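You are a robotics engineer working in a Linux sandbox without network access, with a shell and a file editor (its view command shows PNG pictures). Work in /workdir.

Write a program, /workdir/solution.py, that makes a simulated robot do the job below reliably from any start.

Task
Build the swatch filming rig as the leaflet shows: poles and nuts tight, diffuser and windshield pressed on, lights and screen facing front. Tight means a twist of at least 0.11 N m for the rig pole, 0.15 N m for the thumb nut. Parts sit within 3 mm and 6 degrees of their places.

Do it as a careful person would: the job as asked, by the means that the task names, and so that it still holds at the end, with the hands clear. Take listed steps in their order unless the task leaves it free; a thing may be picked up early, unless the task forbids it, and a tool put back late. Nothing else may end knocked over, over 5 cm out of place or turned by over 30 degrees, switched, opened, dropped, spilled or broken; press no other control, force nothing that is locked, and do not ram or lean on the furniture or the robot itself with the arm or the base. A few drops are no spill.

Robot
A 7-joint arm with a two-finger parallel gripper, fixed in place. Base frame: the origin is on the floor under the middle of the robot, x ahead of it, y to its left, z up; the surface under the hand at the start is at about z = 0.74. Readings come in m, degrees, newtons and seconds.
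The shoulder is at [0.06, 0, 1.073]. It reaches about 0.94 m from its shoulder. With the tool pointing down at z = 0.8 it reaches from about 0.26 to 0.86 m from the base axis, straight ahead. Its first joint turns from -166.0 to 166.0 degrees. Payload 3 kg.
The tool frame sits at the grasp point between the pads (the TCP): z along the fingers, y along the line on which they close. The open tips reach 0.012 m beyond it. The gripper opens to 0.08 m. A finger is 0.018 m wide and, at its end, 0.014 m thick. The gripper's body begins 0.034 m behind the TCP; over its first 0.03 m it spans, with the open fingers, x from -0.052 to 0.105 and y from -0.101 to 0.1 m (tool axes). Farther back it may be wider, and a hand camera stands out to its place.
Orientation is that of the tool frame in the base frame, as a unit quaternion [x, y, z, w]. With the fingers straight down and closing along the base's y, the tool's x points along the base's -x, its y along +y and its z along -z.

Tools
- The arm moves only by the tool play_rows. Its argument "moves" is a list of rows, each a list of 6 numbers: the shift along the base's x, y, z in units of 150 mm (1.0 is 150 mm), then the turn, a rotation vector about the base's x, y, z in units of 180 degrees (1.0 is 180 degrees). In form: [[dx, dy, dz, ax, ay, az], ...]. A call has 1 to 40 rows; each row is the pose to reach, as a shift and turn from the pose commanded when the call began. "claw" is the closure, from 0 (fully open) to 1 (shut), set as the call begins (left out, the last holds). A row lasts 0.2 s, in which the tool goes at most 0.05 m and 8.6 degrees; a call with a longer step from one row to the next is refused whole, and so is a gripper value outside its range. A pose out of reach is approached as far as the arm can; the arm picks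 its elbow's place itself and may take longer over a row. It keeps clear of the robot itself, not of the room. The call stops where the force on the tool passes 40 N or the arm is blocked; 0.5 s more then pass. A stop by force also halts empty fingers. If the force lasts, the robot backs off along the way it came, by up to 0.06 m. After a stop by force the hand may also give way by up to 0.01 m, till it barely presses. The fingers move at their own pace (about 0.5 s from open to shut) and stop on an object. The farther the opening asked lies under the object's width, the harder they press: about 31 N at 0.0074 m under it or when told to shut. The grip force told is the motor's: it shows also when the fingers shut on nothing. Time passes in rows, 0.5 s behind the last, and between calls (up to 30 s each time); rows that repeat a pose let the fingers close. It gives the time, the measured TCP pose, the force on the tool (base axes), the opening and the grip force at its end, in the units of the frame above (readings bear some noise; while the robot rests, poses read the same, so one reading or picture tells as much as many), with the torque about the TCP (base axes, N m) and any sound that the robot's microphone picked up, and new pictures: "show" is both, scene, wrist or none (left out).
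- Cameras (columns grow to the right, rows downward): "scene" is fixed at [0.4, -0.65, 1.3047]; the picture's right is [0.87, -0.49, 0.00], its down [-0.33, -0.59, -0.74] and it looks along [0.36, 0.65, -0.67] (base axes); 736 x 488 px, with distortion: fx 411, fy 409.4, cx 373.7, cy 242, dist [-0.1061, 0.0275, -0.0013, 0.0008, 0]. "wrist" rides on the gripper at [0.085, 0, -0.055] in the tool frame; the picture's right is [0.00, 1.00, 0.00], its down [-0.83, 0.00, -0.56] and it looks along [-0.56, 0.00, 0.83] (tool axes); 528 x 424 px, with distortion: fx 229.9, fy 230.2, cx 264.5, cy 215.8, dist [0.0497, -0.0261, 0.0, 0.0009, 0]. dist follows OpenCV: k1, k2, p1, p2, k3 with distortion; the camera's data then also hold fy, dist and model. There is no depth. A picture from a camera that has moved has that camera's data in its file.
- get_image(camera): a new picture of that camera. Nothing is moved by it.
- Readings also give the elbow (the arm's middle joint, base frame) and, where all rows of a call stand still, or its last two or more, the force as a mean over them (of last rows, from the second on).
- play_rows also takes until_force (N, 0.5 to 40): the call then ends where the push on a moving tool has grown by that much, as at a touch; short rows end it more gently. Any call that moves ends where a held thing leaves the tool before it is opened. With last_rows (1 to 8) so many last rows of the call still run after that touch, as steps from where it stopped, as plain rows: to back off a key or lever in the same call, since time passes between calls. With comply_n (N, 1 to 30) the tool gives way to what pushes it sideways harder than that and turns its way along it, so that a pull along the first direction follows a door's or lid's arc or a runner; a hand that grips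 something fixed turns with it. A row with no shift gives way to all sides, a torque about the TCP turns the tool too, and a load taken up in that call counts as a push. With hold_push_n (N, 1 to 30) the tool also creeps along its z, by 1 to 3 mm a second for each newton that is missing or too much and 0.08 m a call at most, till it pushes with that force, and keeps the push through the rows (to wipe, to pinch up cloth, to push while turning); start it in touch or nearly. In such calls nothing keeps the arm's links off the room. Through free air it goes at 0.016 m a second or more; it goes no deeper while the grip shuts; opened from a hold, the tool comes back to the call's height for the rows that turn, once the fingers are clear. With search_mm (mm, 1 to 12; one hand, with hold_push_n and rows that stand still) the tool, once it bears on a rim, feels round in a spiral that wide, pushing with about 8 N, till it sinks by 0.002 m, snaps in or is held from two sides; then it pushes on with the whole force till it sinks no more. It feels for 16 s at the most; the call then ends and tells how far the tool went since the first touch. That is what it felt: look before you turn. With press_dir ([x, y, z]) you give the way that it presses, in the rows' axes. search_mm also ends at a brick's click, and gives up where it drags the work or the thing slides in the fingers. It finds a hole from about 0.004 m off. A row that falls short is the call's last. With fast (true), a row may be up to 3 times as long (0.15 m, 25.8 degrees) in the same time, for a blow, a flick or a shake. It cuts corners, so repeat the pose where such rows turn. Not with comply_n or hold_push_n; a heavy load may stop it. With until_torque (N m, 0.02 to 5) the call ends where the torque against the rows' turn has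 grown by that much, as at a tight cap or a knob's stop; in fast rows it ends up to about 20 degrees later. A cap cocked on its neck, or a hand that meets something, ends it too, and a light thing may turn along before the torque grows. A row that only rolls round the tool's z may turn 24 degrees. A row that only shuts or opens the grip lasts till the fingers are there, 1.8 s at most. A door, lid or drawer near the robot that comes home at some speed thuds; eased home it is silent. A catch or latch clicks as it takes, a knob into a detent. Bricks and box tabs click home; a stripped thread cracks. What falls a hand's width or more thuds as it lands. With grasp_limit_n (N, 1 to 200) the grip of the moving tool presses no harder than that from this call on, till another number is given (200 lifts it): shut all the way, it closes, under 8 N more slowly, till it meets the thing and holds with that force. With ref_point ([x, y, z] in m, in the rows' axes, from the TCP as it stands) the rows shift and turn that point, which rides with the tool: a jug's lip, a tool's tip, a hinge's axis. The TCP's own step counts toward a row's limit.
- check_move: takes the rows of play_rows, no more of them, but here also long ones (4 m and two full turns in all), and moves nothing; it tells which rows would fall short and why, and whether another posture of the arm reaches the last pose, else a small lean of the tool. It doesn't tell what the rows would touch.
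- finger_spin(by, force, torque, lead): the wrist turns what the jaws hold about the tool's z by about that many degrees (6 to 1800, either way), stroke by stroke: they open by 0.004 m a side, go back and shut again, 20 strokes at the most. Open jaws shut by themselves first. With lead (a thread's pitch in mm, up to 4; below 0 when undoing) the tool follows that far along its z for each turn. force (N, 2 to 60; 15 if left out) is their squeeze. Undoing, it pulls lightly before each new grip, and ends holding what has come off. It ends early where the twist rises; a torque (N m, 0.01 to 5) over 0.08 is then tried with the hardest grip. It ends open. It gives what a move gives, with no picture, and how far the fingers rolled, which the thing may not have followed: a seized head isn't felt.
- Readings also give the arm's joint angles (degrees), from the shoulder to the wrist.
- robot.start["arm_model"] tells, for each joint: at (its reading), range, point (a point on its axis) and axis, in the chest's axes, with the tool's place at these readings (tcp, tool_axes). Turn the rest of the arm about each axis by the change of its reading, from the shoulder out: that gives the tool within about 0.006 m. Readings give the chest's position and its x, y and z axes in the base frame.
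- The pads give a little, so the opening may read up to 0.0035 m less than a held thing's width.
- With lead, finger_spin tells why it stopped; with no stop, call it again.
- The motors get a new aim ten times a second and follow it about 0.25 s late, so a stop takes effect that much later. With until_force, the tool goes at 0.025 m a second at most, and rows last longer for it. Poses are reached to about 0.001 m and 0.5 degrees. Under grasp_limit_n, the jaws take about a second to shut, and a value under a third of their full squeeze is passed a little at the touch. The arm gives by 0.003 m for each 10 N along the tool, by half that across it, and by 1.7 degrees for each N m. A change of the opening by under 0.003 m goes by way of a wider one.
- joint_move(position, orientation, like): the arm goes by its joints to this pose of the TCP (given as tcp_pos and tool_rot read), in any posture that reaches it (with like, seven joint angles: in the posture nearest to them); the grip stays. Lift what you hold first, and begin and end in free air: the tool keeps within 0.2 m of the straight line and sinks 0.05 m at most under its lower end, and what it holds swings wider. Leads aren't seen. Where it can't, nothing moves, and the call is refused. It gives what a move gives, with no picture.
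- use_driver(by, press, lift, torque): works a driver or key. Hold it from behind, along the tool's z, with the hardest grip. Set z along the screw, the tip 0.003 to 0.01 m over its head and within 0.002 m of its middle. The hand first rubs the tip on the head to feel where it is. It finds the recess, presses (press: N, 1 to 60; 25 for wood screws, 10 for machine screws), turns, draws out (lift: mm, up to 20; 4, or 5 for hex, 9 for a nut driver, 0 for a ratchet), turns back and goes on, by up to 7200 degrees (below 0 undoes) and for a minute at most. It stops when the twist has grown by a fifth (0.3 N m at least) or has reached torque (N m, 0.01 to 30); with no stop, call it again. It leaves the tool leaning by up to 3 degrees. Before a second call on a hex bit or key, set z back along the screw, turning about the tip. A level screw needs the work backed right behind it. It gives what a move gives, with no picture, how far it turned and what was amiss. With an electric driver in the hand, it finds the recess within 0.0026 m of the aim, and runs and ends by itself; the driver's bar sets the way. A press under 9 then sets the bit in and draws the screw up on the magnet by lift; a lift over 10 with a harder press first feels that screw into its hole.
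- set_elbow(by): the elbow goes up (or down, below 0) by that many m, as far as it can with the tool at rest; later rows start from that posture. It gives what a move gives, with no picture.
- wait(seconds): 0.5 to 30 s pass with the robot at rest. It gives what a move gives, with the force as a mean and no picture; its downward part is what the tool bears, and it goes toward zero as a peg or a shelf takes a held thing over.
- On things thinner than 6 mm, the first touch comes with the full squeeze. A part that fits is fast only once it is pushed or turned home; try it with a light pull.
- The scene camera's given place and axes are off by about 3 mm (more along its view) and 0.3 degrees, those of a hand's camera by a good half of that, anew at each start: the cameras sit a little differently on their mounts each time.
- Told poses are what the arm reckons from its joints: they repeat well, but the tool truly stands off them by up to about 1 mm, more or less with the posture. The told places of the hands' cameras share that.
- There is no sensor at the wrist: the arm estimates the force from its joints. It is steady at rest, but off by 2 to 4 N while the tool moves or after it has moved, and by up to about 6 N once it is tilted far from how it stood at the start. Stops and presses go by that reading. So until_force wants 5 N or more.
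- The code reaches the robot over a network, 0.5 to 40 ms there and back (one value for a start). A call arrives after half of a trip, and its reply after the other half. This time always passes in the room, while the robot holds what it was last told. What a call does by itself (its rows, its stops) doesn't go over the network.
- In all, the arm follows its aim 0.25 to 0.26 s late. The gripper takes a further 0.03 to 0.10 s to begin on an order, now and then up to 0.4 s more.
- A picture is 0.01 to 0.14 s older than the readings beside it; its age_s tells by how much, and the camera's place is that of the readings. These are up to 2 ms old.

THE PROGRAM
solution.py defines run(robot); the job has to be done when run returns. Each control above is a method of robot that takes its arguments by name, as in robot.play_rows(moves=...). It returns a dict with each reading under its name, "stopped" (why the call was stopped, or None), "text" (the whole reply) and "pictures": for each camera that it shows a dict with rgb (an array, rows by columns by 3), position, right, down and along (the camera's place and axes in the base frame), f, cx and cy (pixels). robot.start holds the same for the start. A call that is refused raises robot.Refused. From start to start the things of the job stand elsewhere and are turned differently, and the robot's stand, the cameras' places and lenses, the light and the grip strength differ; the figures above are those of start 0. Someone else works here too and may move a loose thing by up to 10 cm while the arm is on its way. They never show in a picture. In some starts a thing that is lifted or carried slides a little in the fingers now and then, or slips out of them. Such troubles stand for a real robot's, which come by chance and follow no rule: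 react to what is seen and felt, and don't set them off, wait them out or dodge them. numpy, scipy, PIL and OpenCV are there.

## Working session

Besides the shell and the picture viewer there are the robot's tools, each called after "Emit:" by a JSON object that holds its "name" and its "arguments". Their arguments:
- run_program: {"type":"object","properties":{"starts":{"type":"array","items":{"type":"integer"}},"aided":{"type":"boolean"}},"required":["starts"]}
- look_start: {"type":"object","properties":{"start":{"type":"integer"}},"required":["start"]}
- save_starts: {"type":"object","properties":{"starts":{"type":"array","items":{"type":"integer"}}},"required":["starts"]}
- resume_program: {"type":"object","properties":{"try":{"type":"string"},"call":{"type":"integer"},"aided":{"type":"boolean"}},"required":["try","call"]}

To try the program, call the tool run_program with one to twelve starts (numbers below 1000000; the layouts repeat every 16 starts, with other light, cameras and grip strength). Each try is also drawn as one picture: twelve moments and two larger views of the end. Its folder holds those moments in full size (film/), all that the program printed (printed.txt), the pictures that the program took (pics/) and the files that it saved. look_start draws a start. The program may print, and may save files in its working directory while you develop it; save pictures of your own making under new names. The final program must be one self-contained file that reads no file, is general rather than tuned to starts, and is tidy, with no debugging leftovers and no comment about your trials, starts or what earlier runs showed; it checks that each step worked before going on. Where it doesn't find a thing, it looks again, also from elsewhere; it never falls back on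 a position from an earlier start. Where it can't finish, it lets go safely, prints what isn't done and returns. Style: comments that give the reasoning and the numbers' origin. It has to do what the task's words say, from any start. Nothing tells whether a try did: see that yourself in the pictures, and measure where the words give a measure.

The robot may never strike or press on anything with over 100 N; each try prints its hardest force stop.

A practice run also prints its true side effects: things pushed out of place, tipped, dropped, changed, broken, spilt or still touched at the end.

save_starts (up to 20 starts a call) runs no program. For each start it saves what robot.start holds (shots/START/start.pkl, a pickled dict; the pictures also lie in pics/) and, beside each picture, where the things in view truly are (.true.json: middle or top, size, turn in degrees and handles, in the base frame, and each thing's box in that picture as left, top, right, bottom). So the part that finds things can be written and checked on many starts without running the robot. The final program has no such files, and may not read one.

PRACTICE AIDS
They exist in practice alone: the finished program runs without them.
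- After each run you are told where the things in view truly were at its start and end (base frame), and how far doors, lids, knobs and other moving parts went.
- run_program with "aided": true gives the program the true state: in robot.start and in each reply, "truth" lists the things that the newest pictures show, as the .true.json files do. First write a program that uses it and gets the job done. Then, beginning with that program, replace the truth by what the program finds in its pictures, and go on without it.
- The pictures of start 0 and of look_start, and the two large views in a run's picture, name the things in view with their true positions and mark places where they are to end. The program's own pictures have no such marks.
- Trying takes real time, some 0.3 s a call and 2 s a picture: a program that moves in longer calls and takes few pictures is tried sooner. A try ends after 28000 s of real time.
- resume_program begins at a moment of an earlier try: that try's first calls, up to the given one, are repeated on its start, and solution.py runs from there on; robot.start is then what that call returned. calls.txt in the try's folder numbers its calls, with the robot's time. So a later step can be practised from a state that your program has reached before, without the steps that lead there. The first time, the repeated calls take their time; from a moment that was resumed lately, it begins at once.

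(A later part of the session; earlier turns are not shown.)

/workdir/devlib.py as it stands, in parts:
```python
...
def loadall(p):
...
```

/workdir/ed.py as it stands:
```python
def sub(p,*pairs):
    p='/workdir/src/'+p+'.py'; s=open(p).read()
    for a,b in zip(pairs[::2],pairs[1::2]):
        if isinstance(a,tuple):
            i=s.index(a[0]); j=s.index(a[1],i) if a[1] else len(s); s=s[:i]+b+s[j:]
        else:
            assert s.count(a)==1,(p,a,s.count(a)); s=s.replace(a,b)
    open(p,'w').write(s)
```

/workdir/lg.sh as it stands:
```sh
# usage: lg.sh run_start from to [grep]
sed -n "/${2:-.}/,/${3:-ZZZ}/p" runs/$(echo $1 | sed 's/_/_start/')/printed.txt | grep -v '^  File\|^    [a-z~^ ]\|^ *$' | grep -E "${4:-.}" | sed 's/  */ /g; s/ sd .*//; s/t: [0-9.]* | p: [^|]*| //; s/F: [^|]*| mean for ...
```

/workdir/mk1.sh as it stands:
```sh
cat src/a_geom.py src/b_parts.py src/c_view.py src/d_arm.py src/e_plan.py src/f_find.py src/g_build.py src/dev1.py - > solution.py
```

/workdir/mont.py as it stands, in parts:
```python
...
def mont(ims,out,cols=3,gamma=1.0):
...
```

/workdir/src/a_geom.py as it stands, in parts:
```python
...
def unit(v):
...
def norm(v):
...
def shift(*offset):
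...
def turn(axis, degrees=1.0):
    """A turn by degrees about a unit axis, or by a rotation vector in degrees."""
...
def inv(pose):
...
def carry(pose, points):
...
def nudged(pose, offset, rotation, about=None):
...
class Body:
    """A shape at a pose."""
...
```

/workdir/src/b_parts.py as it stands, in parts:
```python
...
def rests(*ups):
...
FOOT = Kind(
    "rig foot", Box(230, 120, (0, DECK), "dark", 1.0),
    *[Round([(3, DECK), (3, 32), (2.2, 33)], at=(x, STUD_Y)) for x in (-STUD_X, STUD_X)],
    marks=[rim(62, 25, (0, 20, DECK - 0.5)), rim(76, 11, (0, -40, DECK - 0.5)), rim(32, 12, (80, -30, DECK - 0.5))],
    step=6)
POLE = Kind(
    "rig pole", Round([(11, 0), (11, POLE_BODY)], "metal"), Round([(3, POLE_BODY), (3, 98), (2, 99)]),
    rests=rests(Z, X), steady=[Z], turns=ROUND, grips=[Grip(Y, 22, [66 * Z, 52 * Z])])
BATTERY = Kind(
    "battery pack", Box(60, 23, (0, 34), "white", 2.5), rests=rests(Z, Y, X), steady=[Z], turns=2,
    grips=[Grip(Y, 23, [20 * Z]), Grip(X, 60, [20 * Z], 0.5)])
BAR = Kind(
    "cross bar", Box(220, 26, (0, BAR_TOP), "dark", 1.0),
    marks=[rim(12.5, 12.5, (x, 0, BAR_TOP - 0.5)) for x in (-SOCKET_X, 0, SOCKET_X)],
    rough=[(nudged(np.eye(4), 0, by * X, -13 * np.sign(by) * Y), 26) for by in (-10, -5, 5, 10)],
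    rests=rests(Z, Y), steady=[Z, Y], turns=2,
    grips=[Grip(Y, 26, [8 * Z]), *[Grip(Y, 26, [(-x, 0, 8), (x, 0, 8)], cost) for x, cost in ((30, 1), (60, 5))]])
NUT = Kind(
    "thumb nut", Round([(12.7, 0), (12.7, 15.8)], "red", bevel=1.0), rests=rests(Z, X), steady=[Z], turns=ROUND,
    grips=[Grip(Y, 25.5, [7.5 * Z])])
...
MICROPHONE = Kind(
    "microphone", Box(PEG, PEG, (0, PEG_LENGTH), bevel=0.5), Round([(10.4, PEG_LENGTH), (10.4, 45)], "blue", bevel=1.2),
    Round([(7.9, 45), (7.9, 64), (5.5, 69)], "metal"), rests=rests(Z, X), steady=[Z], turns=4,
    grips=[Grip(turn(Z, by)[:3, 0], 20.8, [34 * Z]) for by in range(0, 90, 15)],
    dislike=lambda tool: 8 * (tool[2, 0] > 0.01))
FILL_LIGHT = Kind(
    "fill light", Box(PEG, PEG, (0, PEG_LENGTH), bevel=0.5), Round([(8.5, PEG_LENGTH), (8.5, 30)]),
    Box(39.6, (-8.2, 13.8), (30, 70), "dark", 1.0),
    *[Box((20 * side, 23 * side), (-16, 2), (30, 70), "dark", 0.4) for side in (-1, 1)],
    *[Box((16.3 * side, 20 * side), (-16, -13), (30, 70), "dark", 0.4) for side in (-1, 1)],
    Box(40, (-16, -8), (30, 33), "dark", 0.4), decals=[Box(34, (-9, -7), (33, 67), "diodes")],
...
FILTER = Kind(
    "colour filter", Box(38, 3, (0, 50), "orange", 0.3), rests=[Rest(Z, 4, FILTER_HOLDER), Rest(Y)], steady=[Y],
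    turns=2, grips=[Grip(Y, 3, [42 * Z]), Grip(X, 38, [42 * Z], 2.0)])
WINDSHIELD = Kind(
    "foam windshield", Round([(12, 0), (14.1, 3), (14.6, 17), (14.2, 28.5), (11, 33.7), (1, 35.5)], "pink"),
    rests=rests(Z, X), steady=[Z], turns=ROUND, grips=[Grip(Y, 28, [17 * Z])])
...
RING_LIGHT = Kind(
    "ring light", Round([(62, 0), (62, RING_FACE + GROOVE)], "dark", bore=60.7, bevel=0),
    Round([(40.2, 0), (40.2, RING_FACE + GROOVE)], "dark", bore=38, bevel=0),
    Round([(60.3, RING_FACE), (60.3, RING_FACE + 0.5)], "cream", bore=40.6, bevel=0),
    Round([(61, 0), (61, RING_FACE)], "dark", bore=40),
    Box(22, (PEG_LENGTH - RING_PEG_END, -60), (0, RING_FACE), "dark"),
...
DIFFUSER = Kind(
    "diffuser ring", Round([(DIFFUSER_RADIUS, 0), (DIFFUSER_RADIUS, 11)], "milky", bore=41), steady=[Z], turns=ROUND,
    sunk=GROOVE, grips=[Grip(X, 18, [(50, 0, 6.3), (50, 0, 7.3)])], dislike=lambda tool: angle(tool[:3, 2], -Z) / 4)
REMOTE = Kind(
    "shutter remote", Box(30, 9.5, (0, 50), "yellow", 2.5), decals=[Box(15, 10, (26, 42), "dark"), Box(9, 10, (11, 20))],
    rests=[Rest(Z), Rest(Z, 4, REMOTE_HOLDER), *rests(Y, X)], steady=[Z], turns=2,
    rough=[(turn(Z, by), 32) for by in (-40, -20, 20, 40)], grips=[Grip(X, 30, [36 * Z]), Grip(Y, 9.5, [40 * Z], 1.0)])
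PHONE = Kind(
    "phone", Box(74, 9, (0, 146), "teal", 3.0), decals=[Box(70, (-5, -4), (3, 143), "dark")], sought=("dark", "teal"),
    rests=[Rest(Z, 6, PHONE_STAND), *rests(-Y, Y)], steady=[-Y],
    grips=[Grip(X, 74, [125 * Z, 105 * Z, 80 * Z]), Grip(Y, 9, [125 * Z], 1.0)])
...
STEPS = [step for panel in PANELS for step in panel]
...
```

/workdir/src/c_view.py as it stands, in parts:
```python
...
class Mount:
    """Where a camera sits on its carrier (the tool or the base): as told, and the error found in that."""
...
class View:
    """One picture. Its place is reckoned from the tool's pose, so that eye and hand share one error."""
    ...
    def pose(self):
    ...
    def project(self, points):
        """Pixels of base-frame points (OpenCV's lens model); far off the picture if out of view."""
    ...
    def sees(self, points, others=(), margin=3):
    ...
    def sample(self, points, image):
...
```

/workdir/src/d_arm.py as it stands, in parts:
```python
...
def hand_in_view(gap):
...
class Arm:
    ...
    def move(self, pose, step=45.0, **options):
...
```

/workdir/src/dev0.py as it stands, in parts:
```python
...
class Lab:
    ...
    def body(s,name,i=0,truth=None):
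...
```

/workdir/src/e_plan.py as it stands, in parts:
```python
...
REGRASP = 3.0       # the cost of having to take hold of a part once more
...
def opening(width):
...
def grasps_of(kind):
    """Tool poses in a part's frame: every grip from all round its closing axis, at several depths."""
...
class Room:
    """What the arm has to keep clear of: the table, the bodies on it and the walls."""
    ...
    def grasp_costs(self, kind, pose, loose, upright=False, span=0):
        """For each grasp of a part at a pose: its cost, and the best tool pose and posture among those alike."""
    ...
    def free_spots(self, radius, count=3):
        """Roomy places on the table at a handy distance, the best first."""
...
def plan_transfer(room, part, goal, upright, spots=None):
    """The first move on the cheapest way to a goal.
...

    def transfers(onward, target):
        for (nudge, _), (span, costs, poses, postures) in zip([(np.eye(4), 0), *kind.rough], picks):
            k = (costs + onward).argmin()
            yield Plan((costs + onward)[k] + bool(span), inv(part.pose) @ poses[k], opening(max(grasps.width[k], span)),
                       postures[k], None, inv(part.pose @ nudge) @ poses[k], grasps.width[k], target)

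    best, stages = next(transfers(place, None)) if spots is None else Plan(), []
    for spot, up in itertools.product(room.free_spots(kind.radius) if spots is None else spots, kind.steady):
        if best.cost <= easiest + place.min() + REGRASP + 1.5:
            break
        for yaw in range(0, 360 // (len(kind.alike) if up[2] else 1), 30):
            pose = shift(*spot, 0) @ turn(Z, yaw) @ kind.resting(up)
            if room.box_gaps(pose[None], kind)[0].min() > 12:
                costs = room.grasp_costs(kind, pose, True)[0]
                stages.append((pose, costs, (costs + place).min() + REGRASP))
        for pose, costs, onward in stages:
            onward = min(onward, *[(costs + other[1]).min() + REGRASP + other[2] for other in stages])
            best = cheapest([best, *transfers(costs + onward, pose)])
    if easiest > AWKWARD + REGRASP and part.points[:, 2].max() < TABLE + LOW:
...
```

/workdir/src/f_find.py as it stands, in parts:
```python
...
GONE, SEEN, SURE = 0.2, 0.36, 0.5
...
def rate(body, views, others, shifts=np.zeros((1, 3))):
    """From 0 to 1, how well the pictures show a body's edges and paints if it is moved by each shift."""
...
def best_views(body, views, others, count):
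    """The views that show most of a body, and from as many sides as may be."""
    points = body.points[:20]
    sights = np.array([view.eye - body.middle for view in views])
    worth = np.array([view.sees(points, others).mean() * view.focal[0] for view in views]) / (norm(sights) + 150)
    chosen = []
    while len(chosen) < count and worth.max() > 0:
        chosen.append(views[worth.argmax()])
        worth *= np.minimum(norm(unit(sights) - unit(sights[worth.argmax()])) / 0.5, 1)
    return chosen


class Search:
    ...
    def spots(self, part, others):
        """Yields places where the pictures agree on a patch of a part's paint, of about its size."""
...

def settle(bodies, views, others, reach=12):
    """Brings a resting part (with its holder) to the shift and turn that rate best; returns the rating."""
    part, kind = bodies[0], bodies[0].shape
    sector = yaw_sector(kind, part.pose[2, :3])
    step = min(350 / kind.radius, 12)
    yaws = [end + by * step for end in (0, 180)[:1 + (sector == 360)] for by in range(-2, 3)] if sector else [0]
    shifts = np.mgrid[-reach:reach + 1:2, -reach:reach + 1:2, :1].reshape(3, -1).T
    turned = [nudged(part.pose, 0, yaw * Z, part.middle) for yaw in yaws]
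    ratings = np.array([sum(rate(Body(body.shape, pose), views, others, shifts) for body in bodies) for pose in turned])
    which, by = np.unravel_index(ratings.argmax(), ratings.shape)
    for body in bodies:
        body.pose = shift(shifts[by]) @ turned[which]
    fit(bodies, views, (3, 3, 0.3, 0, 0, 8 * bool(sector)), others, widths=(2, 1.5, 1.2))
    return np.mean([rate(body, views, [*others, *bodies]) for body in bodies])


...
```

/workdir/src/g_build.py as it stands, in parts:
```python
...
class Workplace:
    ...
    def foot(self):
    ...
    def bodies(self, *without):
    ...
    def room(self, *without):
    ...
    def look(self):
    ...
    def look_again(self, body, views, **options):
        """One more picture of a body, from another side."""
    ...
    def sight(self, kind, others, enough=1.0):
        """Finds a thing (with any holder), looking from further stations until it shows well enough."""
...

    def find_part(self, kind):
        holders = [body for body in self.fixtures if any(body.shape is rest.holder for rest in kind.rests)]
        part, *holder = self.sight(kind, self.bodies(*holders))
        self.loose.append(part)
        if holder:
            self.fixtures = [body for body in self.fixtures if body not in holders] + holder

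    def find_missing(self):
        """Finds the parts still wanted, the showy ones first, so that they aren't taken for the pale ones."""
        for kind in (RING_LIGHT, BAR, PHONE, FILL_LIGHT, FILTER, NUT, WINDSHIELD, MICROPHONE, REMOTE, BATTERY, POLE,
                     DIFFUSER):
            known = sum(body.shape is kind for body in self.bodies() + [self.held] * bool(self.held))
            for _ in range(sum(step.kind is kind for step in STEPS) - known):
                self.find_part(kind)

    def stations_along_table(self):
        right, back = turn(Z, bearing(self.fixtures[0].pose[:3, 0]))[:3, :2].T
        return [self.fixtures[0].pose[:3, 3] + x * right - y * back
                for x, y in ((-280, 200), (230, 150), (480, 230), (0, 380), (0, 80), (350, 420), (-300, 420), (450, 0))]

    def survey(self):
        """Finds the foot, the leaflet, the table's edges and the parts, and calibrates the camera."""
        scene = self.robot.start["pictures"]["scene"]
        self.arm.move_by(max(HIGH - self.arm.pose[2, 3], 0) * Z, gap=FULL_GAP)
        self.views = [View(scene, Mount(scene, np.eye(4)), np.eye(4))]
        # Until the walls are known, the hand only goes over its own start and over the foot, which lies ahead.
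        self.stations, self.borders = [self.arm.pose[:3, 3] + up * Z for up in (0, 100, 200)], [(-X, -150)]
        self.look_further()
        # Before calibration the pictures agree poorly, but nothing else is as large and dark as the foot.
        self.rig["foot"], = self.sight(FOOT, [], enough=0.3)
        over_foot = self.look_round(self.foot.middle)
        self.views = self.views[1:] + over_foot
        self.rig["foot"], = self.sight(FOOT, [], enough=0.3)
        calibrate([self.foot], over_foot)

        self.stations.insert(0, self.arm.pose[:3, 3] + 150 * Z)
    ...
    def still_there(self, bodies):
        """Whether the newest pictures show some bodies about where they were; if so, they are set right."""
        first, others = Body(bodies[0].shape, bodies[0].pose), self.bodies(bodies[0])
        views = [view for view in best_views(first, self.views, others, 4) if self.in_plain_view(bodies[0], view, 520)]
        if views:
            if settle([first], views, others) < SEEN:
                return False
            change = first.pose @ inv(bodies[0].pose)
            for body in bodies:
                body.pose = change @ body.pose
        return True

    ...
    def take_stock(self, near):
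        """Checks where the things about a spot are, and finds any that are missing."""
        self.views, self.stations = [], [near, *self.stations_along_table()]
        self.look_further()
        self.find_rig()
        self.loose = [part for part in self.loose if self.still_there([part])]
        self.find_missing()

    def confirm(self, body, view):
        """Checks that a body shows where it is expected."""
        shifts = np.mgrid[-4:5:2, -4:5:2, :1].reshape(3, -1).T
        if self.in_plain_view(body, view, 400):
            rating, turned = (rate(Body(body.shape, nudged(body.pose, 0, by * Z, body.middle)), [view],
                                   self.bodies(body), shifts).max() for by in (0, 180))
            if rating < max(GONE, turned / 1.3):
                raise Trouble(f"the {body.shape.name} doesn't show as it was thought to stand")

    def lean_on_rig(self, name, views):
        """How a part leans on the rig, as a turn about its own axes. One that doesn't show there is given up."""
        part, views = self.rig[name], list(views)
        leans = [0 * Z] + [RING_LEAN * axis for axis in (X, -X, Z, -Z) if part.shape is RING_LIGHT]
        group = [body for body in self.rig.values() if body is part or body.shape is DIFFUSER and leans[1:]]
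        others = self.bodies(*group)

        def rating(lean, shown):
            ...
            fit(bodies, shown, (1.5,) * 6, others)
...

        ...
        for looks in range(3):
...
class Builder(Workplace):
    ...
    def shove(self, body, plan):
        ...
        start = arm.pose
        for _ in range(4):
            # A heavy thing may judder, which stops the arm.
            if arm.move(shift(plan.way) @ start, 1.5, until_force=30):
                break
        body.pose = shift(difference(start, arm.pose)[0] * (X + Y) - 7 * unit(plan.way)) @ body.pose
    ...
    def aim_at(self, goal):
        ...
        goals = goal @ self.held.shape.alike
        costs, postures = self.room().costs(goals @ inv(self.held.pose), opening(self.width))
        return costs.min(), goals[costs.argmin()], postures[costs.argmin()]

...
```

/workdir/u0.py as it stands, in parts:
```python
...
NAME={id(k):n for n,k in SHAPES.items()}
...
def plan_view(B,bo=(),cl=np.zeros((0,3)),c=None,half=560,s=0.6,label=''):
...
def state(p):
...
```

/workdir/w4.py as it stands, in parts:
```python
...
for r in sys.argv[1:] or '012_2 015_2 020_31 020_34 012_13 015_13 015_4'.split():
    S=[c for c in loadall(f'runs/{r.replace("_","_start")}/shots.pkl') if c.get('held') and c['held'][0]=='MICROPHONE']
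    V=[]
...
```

Emit:
{"name": "run_program", "arguments": {"starts": [48,50,51,59], "aided": true}}

```text
start 48: the program ran to its end; ended at 1189 s after 409 calls; force stops 0; side effects: rig mic is still touched; picture: runs/026_start48/film.png
truly, at the start (base frame, m): rig foot middle [0.484, 0.002, 0.756], turned 160.0 degrees; cross bar middle [0.73, -0.024, 0.748], turned -115.0 degrees; ring light middle [0.629, 0.201, 0.749], turned -91.0 degrees; microphone middle [0.482, -0.273, 0.774], turned 20.0 degrees; fill light middle [0.616, -0.209, 0.781], turned -90.0 degrees; colour filter middle [0.686, -0.213, 0.769], turned -71.0 degrees; shutter remote middle [0.736, -0.471, 0.765], turned 7.0 degrees; battery pack middle [0.434, -0.335, 0.757], turned 45.0 degrees; phone middle [0.804, -0.288, 0.819], turned -84.0 degrees; rig pole middle [0.493, 0.243, 0.789], turned -57.0 degrees; rig pole middle [0.618, 0.302, 0.789], turned -93.0 degrees; thumb nut middle [0.489, -0.171, 0.747], turned -83.0 degrees; thumb nut middle [0.437, -0.156, 0.747], turned -66.0 degrees; diffuser ring middle [0.801, 0.383, 0.745], turned -57.0 degrees; foam windshield middle [0.638, -0.315, 0.757], turned -106.0 degrees
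truly, at the end (base frame, m): rig foot middle [0.484, 0.002, 0.756], turned 157.0 degrees; cross bar middle [0.473, -0.025, 0.847], turned -24.0 degrees; ring light middle [0.629, 0.201, 0.749], turned -91.0 degrees; microphone middle [0.482, -0.272, 0.808], turned 20.0 degrees; fill light middle [0.419, -0.001, 0.878], turned 156.0 degrees; colour filter middle [0.686, -0.213, 0.769], turned -71.0 degrees; shutter remote middle [0.736, -0.471, 0.765], turned 7.0 degrees; battery pack middle [0.476, -0.016, 0.769], turned 157.0 degrees; phone middle [0.804, -0.288, 0.819], turned -84.0 degrees; rig pole middle [0.385, 0.012, 0.814], turned -4.0 degrees; rig pole middle [0.559, -0.063, 0.814], turned -40.0 degrees; thumb nut middle [0.385, 0.012, 0.863], turned -131.0 degrees; foam windshield middle [0.638, -0.315, 0.757], turned -106.0 degrees; parts block middle [0.617, -0.181, 0.749], turned -90.0 degrees; remote rest middle [0.638, -0.385, 0.748], turned -90.0 degrees; filter holder middle [0.686, -0.213, 0.749], turned -71.0 degrees

start 50: the program ran to its end; ended at 1012 s after 396 calls; force stops 0; side effects: rig mic is still touched; picture: runs/026_start50/film.png
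truly, at the start (base frame, m): rig foot middle [0.503, 0.347, 0.756], turned 49.0 degrees; cross bar middle [0.65, 0.531, 0.748], turned 113.0 degrees; ring light middle [0.456, 0.649, 0.749], turned -48.0 degrees; microphone middle [0.367, 0.424, 0.774], turned 117.0 degrees; fill light middle [0.695, 0.301, 0.781], turned -46.0 degrees; colour filter middle [0.8, 0.399, 0.769], turned -16.0 degrees; shutter remote middle [0.672, 0.09, 0.765], turned -7.0 degrees; battery pack middle [0.816, 0.096, 0.757], turned -94.0 degrees; phone middle [0.898, 0.339, 0.819], turned -77.0 degrees; rig pole middle [0.332, 0.473, 0.789], turned -6.0 degrees; rig pole middle [0.242, 0.617, 0.789], turned -24.0 degrees; thumb nut middle [0.577, 0.25, 0.747], turned -70.0 degrees; thumb nut middle [0.524, 0.215, 0.747], turned -33.0 degrees; diffuser ring middle [0.381, 0.805, 0.745], turned -110.0 degrees; foam windshield middle [0.643, 0.211, 0.757], turned -18.0 degrees
truly, at the end (base frame, m): rig foot middle [0.503, 0.347, 0.756], turned 49.0 degrees; cross bar middle [0.48, 0.367, 0.847], turned -131.0 degrees; ring light middle [0.456, 0.649, 0.749], turned -48.0 degrees; microphone middle [0.367, 0.424, 0.808], turned 117.0 degrees; fill light middle [0.521, 0.412, 0.878], turned 49.0 degrees; colour filter middle [0.8, 0.399, 0.769], turned -16.0 degrees; shutter remote middle [0.672, 0.09, 0.765], turned -7.0 degrees; battery pack middle [0.489, 0.36, 0.769], turned 49.0 degrees; phone middle [0.898, 0.339, 0.819], turned -77.0 degrees; rig pole middle [0.543, 0.438, 0.814], turned -27.0 degrees; rig pole middle [0.418, 0.295, 0.814], turned -139.0 degrees; thumb nut middle [0.418, 0.295, 0.863], turned -40.0 degrees; foam windshield middle [0.643, 0.211, 0.757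], turned -18.0 degrees; parts block middle [0.677, 0.322, 0.749], turned -46.0 degrees; filter holder middle [0.8, 0.399, 0.749], turned -16.0 degrees

start 51: the program ran to its end; ended at 650 s after 216 calls; force stops 4, the hardest at 40 N; side effects: none; picture: runs/026_start51/film.png
truly, at the start (base frame, m): rig foot middle [0.427, -0.122, 0.756], turned 9.0 degrees; cross bar middle [0.705, -0.122, 0.748], turned -97.0 degrees; ring light middle [0.662, 0.095, 0.749], turned -92.0 degrees; microphone middle [0.806, -0.313, 0.774], turned -13.0 degrees; fill light middle [0.611, -0.273, 0.781], turned -106.0 degrees; colour filter middle [0.728, -0.296, 0.769], turned -75.0 degrees; shutter remote middle [0.68, -0.552, 0.765], turned -6.0 degrees; battery pack middle [0.546, -0.552, 0.757], turned -92.0 degrees; phone middle [0.753, -0.406, 0.819], turned -92.0 degrees; rig pole middle [0.512, 0.228, 0.789], turned -59.0 degrees; rig pole middle [0.493, 0.175, 0.789], turned -129.0 degrees; thumb nut middle [0.54, -0.29, 0.747], turned -106.0 degrees; thumb nut middle [0.452, -0.317, 0.747], turned -90.0 degrees; diffuser ring middle [0.695, 0.269, 0.745], turned 17.0 degrees; foam windshield middle [0.595, -0.407, 0.757], turned -80.0 degrees; parts block middle [0.62, -0.247, 0.749], turned -106.0 degrees
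truly, at the end (base frame, m): rig foot middle [0.43, -0.141, 0.756], turned 9.0 degrees; cross bar middle [0.705, -0.122, 0.748], turned -97.0 degrees; ring light middle [0.662, 0.095, 0.749], turned -92.0 degrees; microphone middle [0.806, -0.313, 0.774], turned -13.0 degrees; fill light middle [0.611, -0.273, 0.781], turned -106.0 degrees; colour filter middle [0.728, -0.296, 0.769], turned -75.0 degrees; shutter remote middle [0.68, -0.552, 0.765], turned -6.0 degrees; battery pack middle [0.519, -0.541, 0.751], turned -65.0 degrees; phone middle [0.753, -0.406, 0.819], turned -92.0 degrees; rig pole middle [0.519, -0.096, 0.814], turned 118.0 degrees; rig pole middle [0.331, -0.127, 0.814], turned -135.0 degrees; thumb nut middle [0.54, -0.29, 0.747], turned -106.0 degrees; thumb nut middle [0.452, -0.317, 0.747], turned -90.0 degrees; diffuser ring middle [0.695, 0.269, 0.745], turned 17.0 degrees; foam windshield middle [0.595, -0.407, 0.757], turned -80.0 degrees; parts block middle [0.62, -0.247, 0.749], turned -106.0 degrees

start 59: the program ran to its end; ended at 441 s after 157 calls; force stops 0; side effects: none; picture: runs/026_start59/film.png
truly, at the start (base frame, m): rig foot middle [0.595, 0.003, 0.756], turned -77.0 degrees; cross bar middle [0.74, 0.017, 0.748], turned -98.0 degrees; ring light middle [0.665, 0.215, 0.749], turned -90.0 degrees; microphone middle [0.436, 0.046, 0.774], turned 121.0 degrees; fill light middle [0.612, -0.246, 0.781], turned -100.0 degrees; colour filter middle [0.685, -0.202, 0.769], turned -92.0 degrees; shutter remote middle [0.661, -0.312, 0.765], turned 84.0 degrees; battery pack middle [0.836, -0.311, 0.757], turned 100.0 degrees; phone middle [0.728, -0.31, 0.819], turned -90.0 degrees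; rig pole middle [0.425, 0.277, 0.789], turned -103.0 degrees; rig pole middle [0.493, 0.211, 0.789], turned -104.0 degrees; thumb nut middle [0.457, -0.121, 0.747], turned 105.0 degrees; thumb nut middle [0.502, -0.219, 0.747], turned -92.0 degrees; diffuser ring middle [0.607, 0.395, 0.745], turned 64.0 degrees; foam windshield middle [0.551, -0.315, 0.757], turned -139.0 degrees
truly, at the end (base frame, m): rig foot middle [0.594, 0.002, 0.756], turned -77.0 degrees; cross bar middle [0.74, 0.017, 0.748], turned -98.0 degrees; ring light middle [0.665, 0.215, 0.749], turned -90.0 degrees; microphone middle [0.436, 0.046, 0.774], turned 121.0 degrees; fill light middle [0.612, -0.246, 0.781], turned -100.0 degrees; colour filter middle [0.685, -0.202, 0.769], turned -92.0 degrees; shutter remote middle [0.661, -0.312, 0.765], turned 84.0 degrees; battery pack middle [0.836, -0.311, 0.757], turned 100.0 degrees; phone middle [0.38, -0.46, 0.813], turned -120.0 degrees; rig pole middle [0.602, 0.102, 0.814], turned 34.0 degrees; rig pole middle [0.645, -0.083, 0.814], turned 104.0 degrees; thumb nut middle [0.457, -0.121, 0.747], turned 105.0 degrees; thumb nut middle [0.502, -0.219, 0.747], turned -92.0 degrees; diffuser ring middle [0.607, 0.395, 0.745], turned 64.0 degrees; foam windshield middle [0.551, -0.315, 0.757], turned -139.0 degrees; phone rest middle [0.728, -0.31, 0.753], turned -90.0 degrees
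```

```bash
cd /workdir; grep -A25 Traceback runs/026_start48/printed.txt | tail -12 | cut -c1-200; sh lg.sh 026_51 "" "" "STEP|Trying|RECOVER| pick|!|down|set |Error|held|on rig|FIND bat" 200 | tail -50; echo; sh lg.sh 026_59 "" "" "STEP|Trying|RECOVER| pick|!|set |Error|held|on rig|FIND ph" 200 | tail -24
```

```text
  File "solution.py", line 1707, in pick
    self.measure_held([self.look()])
    ~~~~~~~~~~~~~~~~~^^^^^^^^^^^^^^^
  File "solution.py", line 1716, in measure_held
    fit([upper], self.hand_views, (1, 0.5, 1, 0.2, 1, 0.2))
    ~~~^^^^^^^^^^^^^^^^^^^^^^^^^^^^^^^^^^^^^^^^^^^^^^^^^^^^
  File "solution.py", line 2052, in fit
    if not QUIET[0]: print('   fit',NAME[id(bodies[0].shape)],len(bodies),len(views),m)
                                    ~~~~^^^^^^^^^^^^^^^^^^^^^
KeyError: 140284170111120

                                                                                                                                                                                                        
 FIND battery pack 20 0.51 (([ 546., -552., 757.]), 86, array([0., 0., 1.]), 1)
 pick rig foot 50 cost 2.6 tilt 0 gap 80 [ 0. 79. 19.] [ -7. 18. -0. 161. -0. 1. 74.] [ 8.06 -49.35 0. ] False
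 ! 63 play_rows F: [0.7, 0.4, 2.1] | gap: 0.0799 | stops so far: 1, the hardest at 40 N | row 16: the force on the tool passed its limit at 40 N (the readings are from after the stop); the 
 ! 64 play_rows F: [0.7, 0.0, 2.7] | gap: 0.0799 | stops so far: 2, the hardest at 40 N | row 7: the force on the tool passed its limit at 40 N (the readings are from after the stop); the c
 ! 65 play_rows F: [2.0, 0.9, 2.7] | gap: 0.0799 | stops so far: 3, the hardest at 40 N | row 9: the force on the tool passed its limit at 40 N (the readings are from after the stop); the c
 ! 66 play_rows F: [1.2, -0.2, 2.1] | gap: 0.0799 | stops so far: 4, the hardest at 40 N | row 5: the force on the tool passed its limit at 40 N (the readings are from after the stop); the c
STEP battery pack 79 167.0 21:47:44
 pick battery pack 79 cost 0.2 tilt 0 gap 35 [ 0. -0. 29.] [-49. 57. 0. 76. -0. 47. 45.] None False
 look 93 held true-est [-0.96 -1.66 0.5 ] tilt 0 est 0 gap 22.7
Trying again: the battery pack slipped out of the grip.
RECOVER 94
 FIND battery pack 4 0.60 (([ 520., -540., 751.]), 117, array([0., 1., 0.]), 1)
STEP battery pack 103 197.8 21:48:11
 pick rig pole 103 cost 3.9 tilt 0 gap 34 [ 0. 0. 79.] [ 22. 16. 0. 143. 0. 21. -143.] None False
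 look 118 held true-est [0.26 1.15 0.18] tilt 1 est 0 gap 21.1
 look 121 held true-est [0.07 1.49 0.58] tilt 1 est 0 gap 21.1
 look 123 held true-est [0.01 1.36 0.08] tilt 1 est 0 gap 21.1
 down 126 [-0.4 0.22 3.68] [ 0.2 -0.05 -0.24] F: [-0.9, -1.7, 1.2] | gap: 0.0211 | stops so far: 4, the hardest at 40 N | row 9: FORCE
 look 127 held true-est [0.73 1.3 0.07] tilt 0 est 0 gap 21.1
 down true-goal [-0.45 -1.37 3.6 ] -135.0 0 ('foot', ([-1.22, -1.73, -0.4 ]), 10.0, 0)
 on rig 136 left pole [0.65] 3
STEP battery pack 136 365.6 21:50:13
 pick rig pole 136 cost 0.0 tilt 0 gap 34 [-0. 0. 67.] [ 22. 18. -0. 143. 0. 19. -53.] None False
Trying again: the rig pole doesn't show as it was thought to stand.
RECOVER 139
 on rig 164 left pole [0.] 0
 on rig 166 left pole [0.58] 1
STEP battery pack 166 441.3 21:51:24
 pick rig pole 166 cost 0.0 tilt 0 gap 34 [ 0. 0. 67.] [ 27. 22. -0. 136. 0. 23. -63.] None False
 look 180 held true-est [ 1.12 -0.83 0.21] tilt 0 est 0 gap 21.3
 look 184 held true-est [-1.68 0.35 0.32] tilt 0 est 0 gap 21.3
 look 186 held true-est [-1.34 0.72 0.42] tilt 0 est 0 gap 21.3
 down 189 [0.19 0.23 3.5 ] [-0.24 0.17 -0.09] F: [-0.2, -2.3, 3.3] | gap: 0.0213 | stops so far: 4, the hardest at 40 N | row 9: FORCE
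 look 190 held true-est [-0.96 0.49 0.21] tilt 0 est 0 gap 21.3
 down true-goal [ 0.62 -0.68 3.29] 115.0 0 ('foot', ([ 0.46, -0.53, -0.71]), 9.0, 0)
 on rig 198 right pole [0.64] 3
STEP battery pack 198 568.6 21:52:50
Trying again: the hand can't get at the battery pack or its place.
RECOVER 198
 on rig 207 left pole [0.44] 3
 on rig 207 right pole [0.47] 3
STEP battery pack 207 609.8 21:53:48
Trying again: the hand can't get at the battery pack or its place.
RECOVER 207
 on rig 216 left pole [0.44] 3
 on rig 216 right pole [0.5] 3
STEP battery pack 216 650.1 21:54:38
Trying again: the hand can't get at the battery pack or its place.
RECOVER 216

STEP battery pack 49 105.8 21:46:55
 pick rig pole 49 cost 0.0 tilt 0 gap 34 [-0. -0. 67.] [ 37. 17. 0. 145. 0. 18. -143.] None False
 look 63 held true-est [0.6 0.2 0.15] tilt 0 est 0 gap 21.2
 look 69 held true-est [-0.32 -0.12 1.05] tilt 0 est 0 gap 21.2
 look 71 held true-est [-0.41 -0.75 0.75] tilt 0 est 0 gap 21.2
 look 75 held true-est [-0.1 0.23 0.35] tilt 0 est 0 gap 21.2
 on rig 83 left pole [0.53] 3
STEP battery pack 83 246.5 21:48:37
 pick rig pole 83 cost 0.0 tilt 0 gap 34 [-0. -0. 67.] [ 26. 19. 0. 140. -0. 21. 56.] None False
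 look 96 held true-est [0.4 0.19 0.18] tilt 0 est 0 gap 21.4
 look 102 held true-est [-0.26 0.15 1.07] tilt 0 est 0 gap 21.4
 look 104 held true-est [0.64 0.32 1.18] tilt 0 est 0 gap 21.4
 look 108 held true-est [-0.03 -0.09 0.58] tilt 0 est 0 gap 21.4
 on rig 116 right pole [0.63] 3
STEP battery pack 116 361.4 21:50:00
 pick phone 116 cost 29.1 tilt 68 gap 80 [ 0. -11. 126.] [ -34. 38. 6. 103. 132. 34. -153.] None [ 380. -533. 744.]
 look 133 held true-est [ 0.11 -0.26 0.07] tilt 0 est 0 gap 73.5
Trying again: the phone can't be placed as it is held.
RECOVER 134
 look 138 held true-est [ 0.2 -0.73 0.13] tilt 0 est 0 gap 73.5
 look 140 held true-est [ 0.04 -0.42 -0. ] tilt 0 est 0 gap 73.5
 set 141 [ 0.13 -0.45 0.38] [-0.17 -0.19 0.12] F: [1.1, -2.4, 0.7] | gap: 0.0735
 set true-goal [ 0.97 -0.23 8. ] -120.0 0 ('foot', ([ 0.94, -0.39, -0.7 ]), -77.0, 0)
ValueError: zero-size  to reduction operation maximum which has no identity
```

```bash
cd /workdir && grep -A40 Traceback runs/026_start59/printed.txt | grep -v '[~^]$' | tail -14 | cut -c1-160; cat > w5.py <<'E'
from u0 import *
for n in (103,198):
    B,bo,cl,K=state('026_51:%d'%n)
    g=lambda k:[b for b in B if b.shape is k][0]; bat,ph,foot=g(BATTERY),g(PHONE),g(FOOT)
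    R=lambda *w:Room(K,[b for b in B if b not in w],bo,cl)
    r=R(bat); a=r.grasp_costs(BATTERY,bat.pose,True)[0]; b=r.grasp_costs(BATTERY,foot.pose@STEPS[0].seat,False)[0]
    print(a.min(),np.isfinite(a).sum(),b.min(),np.isfinite(b).sum(),(a+b).min(),r.free_spots(BATTERY.radius))
    G=grasps_of(BATTERY)
    for c in (a,b): print(sorted({(int(w),round(np.degrees(np.arctan2(p[1,2]+p[0,2],-p[2,2])))) for p,w in zip(G.poses[np.isfinite(c)],G.width[np.isfinite(c)])}))
    p=plan_transfer(r,bat,foot.pose@STEPS[0].seat,False); print(p.cost)
mont([plan_view(B,bo,cl,half=580,s=.5)[...,::-1],plan_view(B,bo,cl,bat.middle,200,1.44)[...,::-1]],'pics/a.png',2)
E
python3 w5.py
```

```text
    self.inspect(self.views)
  File "solution.py", line 1968, in inspect
    lean = self.lean_on_rig(name, views)
  File "solution.py", line 2057, in g
    try: return f(*a,**k)
  File "solution.py", line 1602, in lean_on_rig
    shown = best_views(part, [view for view in views if norm(view.eye - part.middle) < 450], others, 3)
  File "solution.py", line 1248, in best_views
    while len(chosen) < count and worth.max() > 0:
    return umr_maximum(a, axis, None, out, keepdims, initial, where)
ValueError: zero-size array to reduction operation maximum which has no identity

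                                                                                                                                                                
3.30980535257745 26 0.022310414595174282 200 inf [array([ 380., -460.]), array([620., -20.]), array([480., 360.])]
[(60, -142), (60, -135), (60, -128), (60, 128), (60, 135), (60, 142)]
[(23, -52), (23, -45), (23, -38), (23, -30), (23, -22), (23, -15), (23, -7), (23, 0), (23, 7), (23, 15), (23, 23), (23, 30), (23, 38), (23, 45), (23, 53), (60, -53), (60, -45), (60, -38), (60, -30), (60, -23), (60, -15), (60, -7), (60, 0), (60, 7), (60, 15), (60, 22), (60, 30), (60, 38), (60, 45), (60, 52)]
inf
3.30980535257745 26 2.7145286021209536 26 inf [array([ 380., -460.]), array([520., 320.]), array([580., 200.])]
[(60, -142), (60, -135), (60, -128), (60, 128), (60, 135), (60, 142)]
[(60, -53), (60, -45), (60, -38), (60, 38), (60, 45), (60, 52)]
inf
```

View /workdir/pics/a.png

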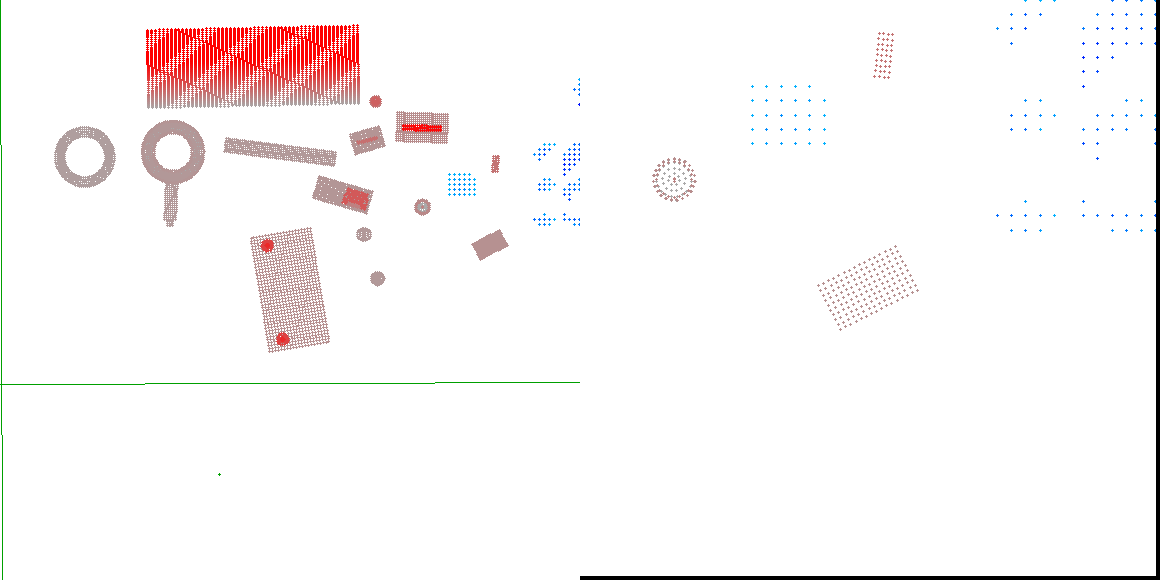

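```bash
cd /workdir && cat > crop.py <<'E'
# usage: crop.py NAME half_mm run:from-to ...  -> close crops of a thing, by truth
from u0 import *
name,half=sys.argv[1],float(sys.argv[2]); ims=[]
for a in sys.argv[3:]:
    r,rng=a.split(':'); lo,hi,cnt=map(int,rng.split('-')); L=[]
    for c in loadall(f'runs/{r.replace("_","_start")}/shots.pkl'):
        if not lo<=c['n']<=hi: continue
        m=Mount(c,c['tool']); m.told=c['mount']; v=View(c,m,c['tool'],[Body(hand_in_view(round(c['gap'])),c['tool'])])
        for t in c['truth']:
            p=1000*np.array(t['centre'])
            if name in t['name'] and v.sees(p[None],margin=15)[0]: L.append((norm(v.eye-p),c,v,p,t))
    for d,c,v,p,t in sorted(L,key=lambda l:l[0])[:cnt]:
        h=int(half*v.focal[0]/carry(inv(v.pose),p)[2]); im=cv2.getRectSubPix(np.ascontiguousarray(c['rgb']),(2*h,2*h),tuple(map(float,v.project(p))))
        im=cv2.resize(im,(200,200),interpolation=cv2.INTER_CUBIC); cv2.putText(im,'%s:%d y%d t%d'%(r,c['n'],t['yaw'],t['tilt']),(2,14),0,.45,(0,255,0)); ims.append(im)
mont(ims,'pics/a.png',6,.8)
E
python3 crop.py battery 45 026_51:79-93-4 026_51:94-104-4 026_48:40-70-4
```

```text
(no output)
```

View /workdir/pics/a.png

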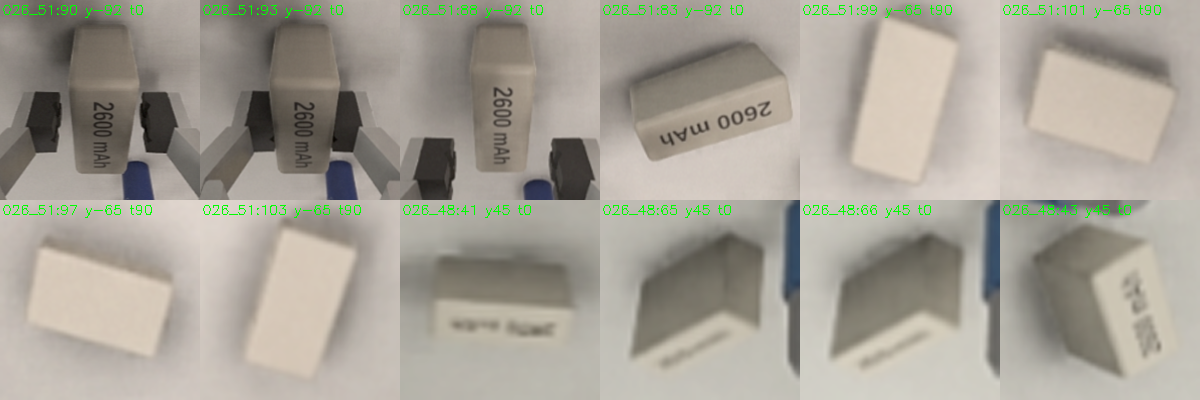

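```bash
cd /workdir && cat > /tmp/e2.py <<'E'
from ed import sub
sub('dev1',"NAME[id(bodies[0].shape)],len(bodies)","NAME.get(id(bodies[0].shape)),len(bodies)")
sub('b_parts','''*rests(-Y, Y)], steady=[-Y],''','''*rests(-Y, Y, Z)], steady=[Z, -Y],''')
sub('f_find','worth.max() > 0:','worth.max(initial=0) > 0:',
'''sights = np.array([view.eye - body.middle for view in views])''','''sights = np.reshape([view.eye - body.middle for view in views], (-1, 3))''',
'''def settle(bodies, views, others, reach=12):''','''def label_contrast(pose, views):
    """How mottled the battery pack's top looks if it has this pose; None if no close picture shows that."""
    band = carry(pose, np.mgrid[-20:21, -2:3, 34:35].reshape(3, -1).T)
    return max((view.sample(band, view.tone)[:, 0].std() for view in views if view.sees(band).all()
                and norm(view.eye - band[0]) < 330 and unit(view.eye - band[0]) @ pose[:3, 2] > 0.3), default=None)


def settle(bodies, views, others, reach=12, ends=(0, 180)):''',
'''for end in (0, 180)[:1''','''for end in ends[:1''')
sub('e_plan',
('''    for spot, up in itertools.product(room.free_spots''','''        for yaw in range(0, 360 //'''),
'''    spots = room.free_spots(kind.radius) if spots is None else spots
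    # A part that has fallen over may first have to be turned round as it lies.
    lying = [(spot, part.pose[2, :3], 3 * REGRASP) for spot in spots if part.pose[2, 2] < 0.9]
    lying += [(spot, up, 3 * REGRASP) for spot in spots[:1] for up in (X, Y) if part.pose[2, 2] < -0.9]
    for spot, up, reluctance in [*itertools.product(spots, kind.steady, [1.5]), *lying]:
        if best.cost <= easiest + place.min() + REGRASP + reluctance:
            break
''','''if up[2] else 1''','''if abs(up[2]) > 0.9 else 1''')
sub('g_build',
('''    def find_part(''','''    def stations_along'''),
'''    def find_part(self, kind):
        holders = [body for body in self.fixtures if any(body.shape is rest.holder for rest in kind.rests)]
        part, *holder = self.sight(kind, self.bodies(*holders))
        self.loose.append(part)
        if holder:
            self.fixtures = [body for body in self.fixtures if body not in holders] + holder
        return part

    def find_missing(self):
        """Finds the parts still wanted, the showy ones first, so that they aren't taken for the pale ones."""
        known = Counter(body.shape for body in self.bodies() + [self.held] * bool(self.held))
        wanted = Counter(step.kind for step in STEPS) - known
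        return [self.find_part(kind) for kind in (RING_LIGHT, BAR, PHONE, FILL_LIGHT, FILTER, NUT, WINDSHIELD, MICROPHONE,
                                                  REMOTE, BATTERY, POLE, DIFFUSER) for _ in range(wanted[kind])]

    def examine(self, part):
        """Looks closely at a part that may have fallen, and finds it anew in those pictures."""
        for _ in range(3):
            close = [self.look()]
            for _ in range(2):
                close.append(self.look_again(part, close))
            self.views += close[1:]
            self.loose.remove(part)
            part, before = self.find_part(part.shape), part
            if norm(part.middle - before.middle) < 25:
                break
        if part.shape is BATTERY:
            # Only the print tells its top from its bottom; a plain face varies by under 4 %.
            upside_down = part.pose @ shift(34 * Z) @ turn(X, 180)
            top, bottom = (label_contrast(pose, close) for pose in (part.pose, upside_down))
            print("label", top, bottom)
            if top < 0.07 if top else bottom and bottom > 0.07:
                part.pose = upside_down

''',
'''if settle([first], views, others) < SEEN:''','''if settle([first], views, others, ends=(0, 180)[:1 + (first.shape is not BATTERY)]) < SEEN:''',
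'''if self.still_there([part])]
        self.find_missing()
''','''if self.still_there([part])]
        for part in self.find_missing():
            self.examine(part)
''',
'''            rating, turned = (rate(Body(body.shape, nudged(body.pose, 0, by * Z, body.middle)), [view],
                                   self.bodies(body), shifts).max() for by in (0, 180))
            if rating < max(GONE, turned / 1.3):
''','''            # The phone's outline doesn't tell its screen from its back.
            ratings = [rate(Body(body.shape, body.pose @ turn(Z, by)), [view], self.bodies(body), shifts).max()
                       for by in (0, 180)[:1 + (body.shape is PHONE)]]
            if ratings[0] < max(GONE, ratings[-1] / 1.3):
''',
'''part, views = self.rig[name], list(views)''','''part = self.rig[name]''',
'''        costs, postures = self.room().costs(goals @ inv(self.held.pose), opening(self.width))
''','''        # It may sit 1 mm deeper in the hand than planned, and is then let go that much higher.
        costs, postures = self.room().costs(shift(Z) @ goals @ inv(self.held.pose), opening(self.width))
''',
'''        for _ in range(4):
            # A heavy thing may judder, which stops the arm.
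            if arm.move(shift(plan.way) @ start, 1.5, until_force=30):
''','''        # The heavy foot judders, which stops the arm; fingers that rise as they go don't add to its weight.
        rise = 12 * (body.shape is FOOT) * Z
        for _ in range(4):
            if arm.move(shift(plan.way + rise) @ start, 1.5, until_force=30):
''')
E
PYTHONPATH=. python3 /tmp/e2.py && sh mk1.sh </dev/null && python3 -c "import solution"
```

```text
(no output)
```

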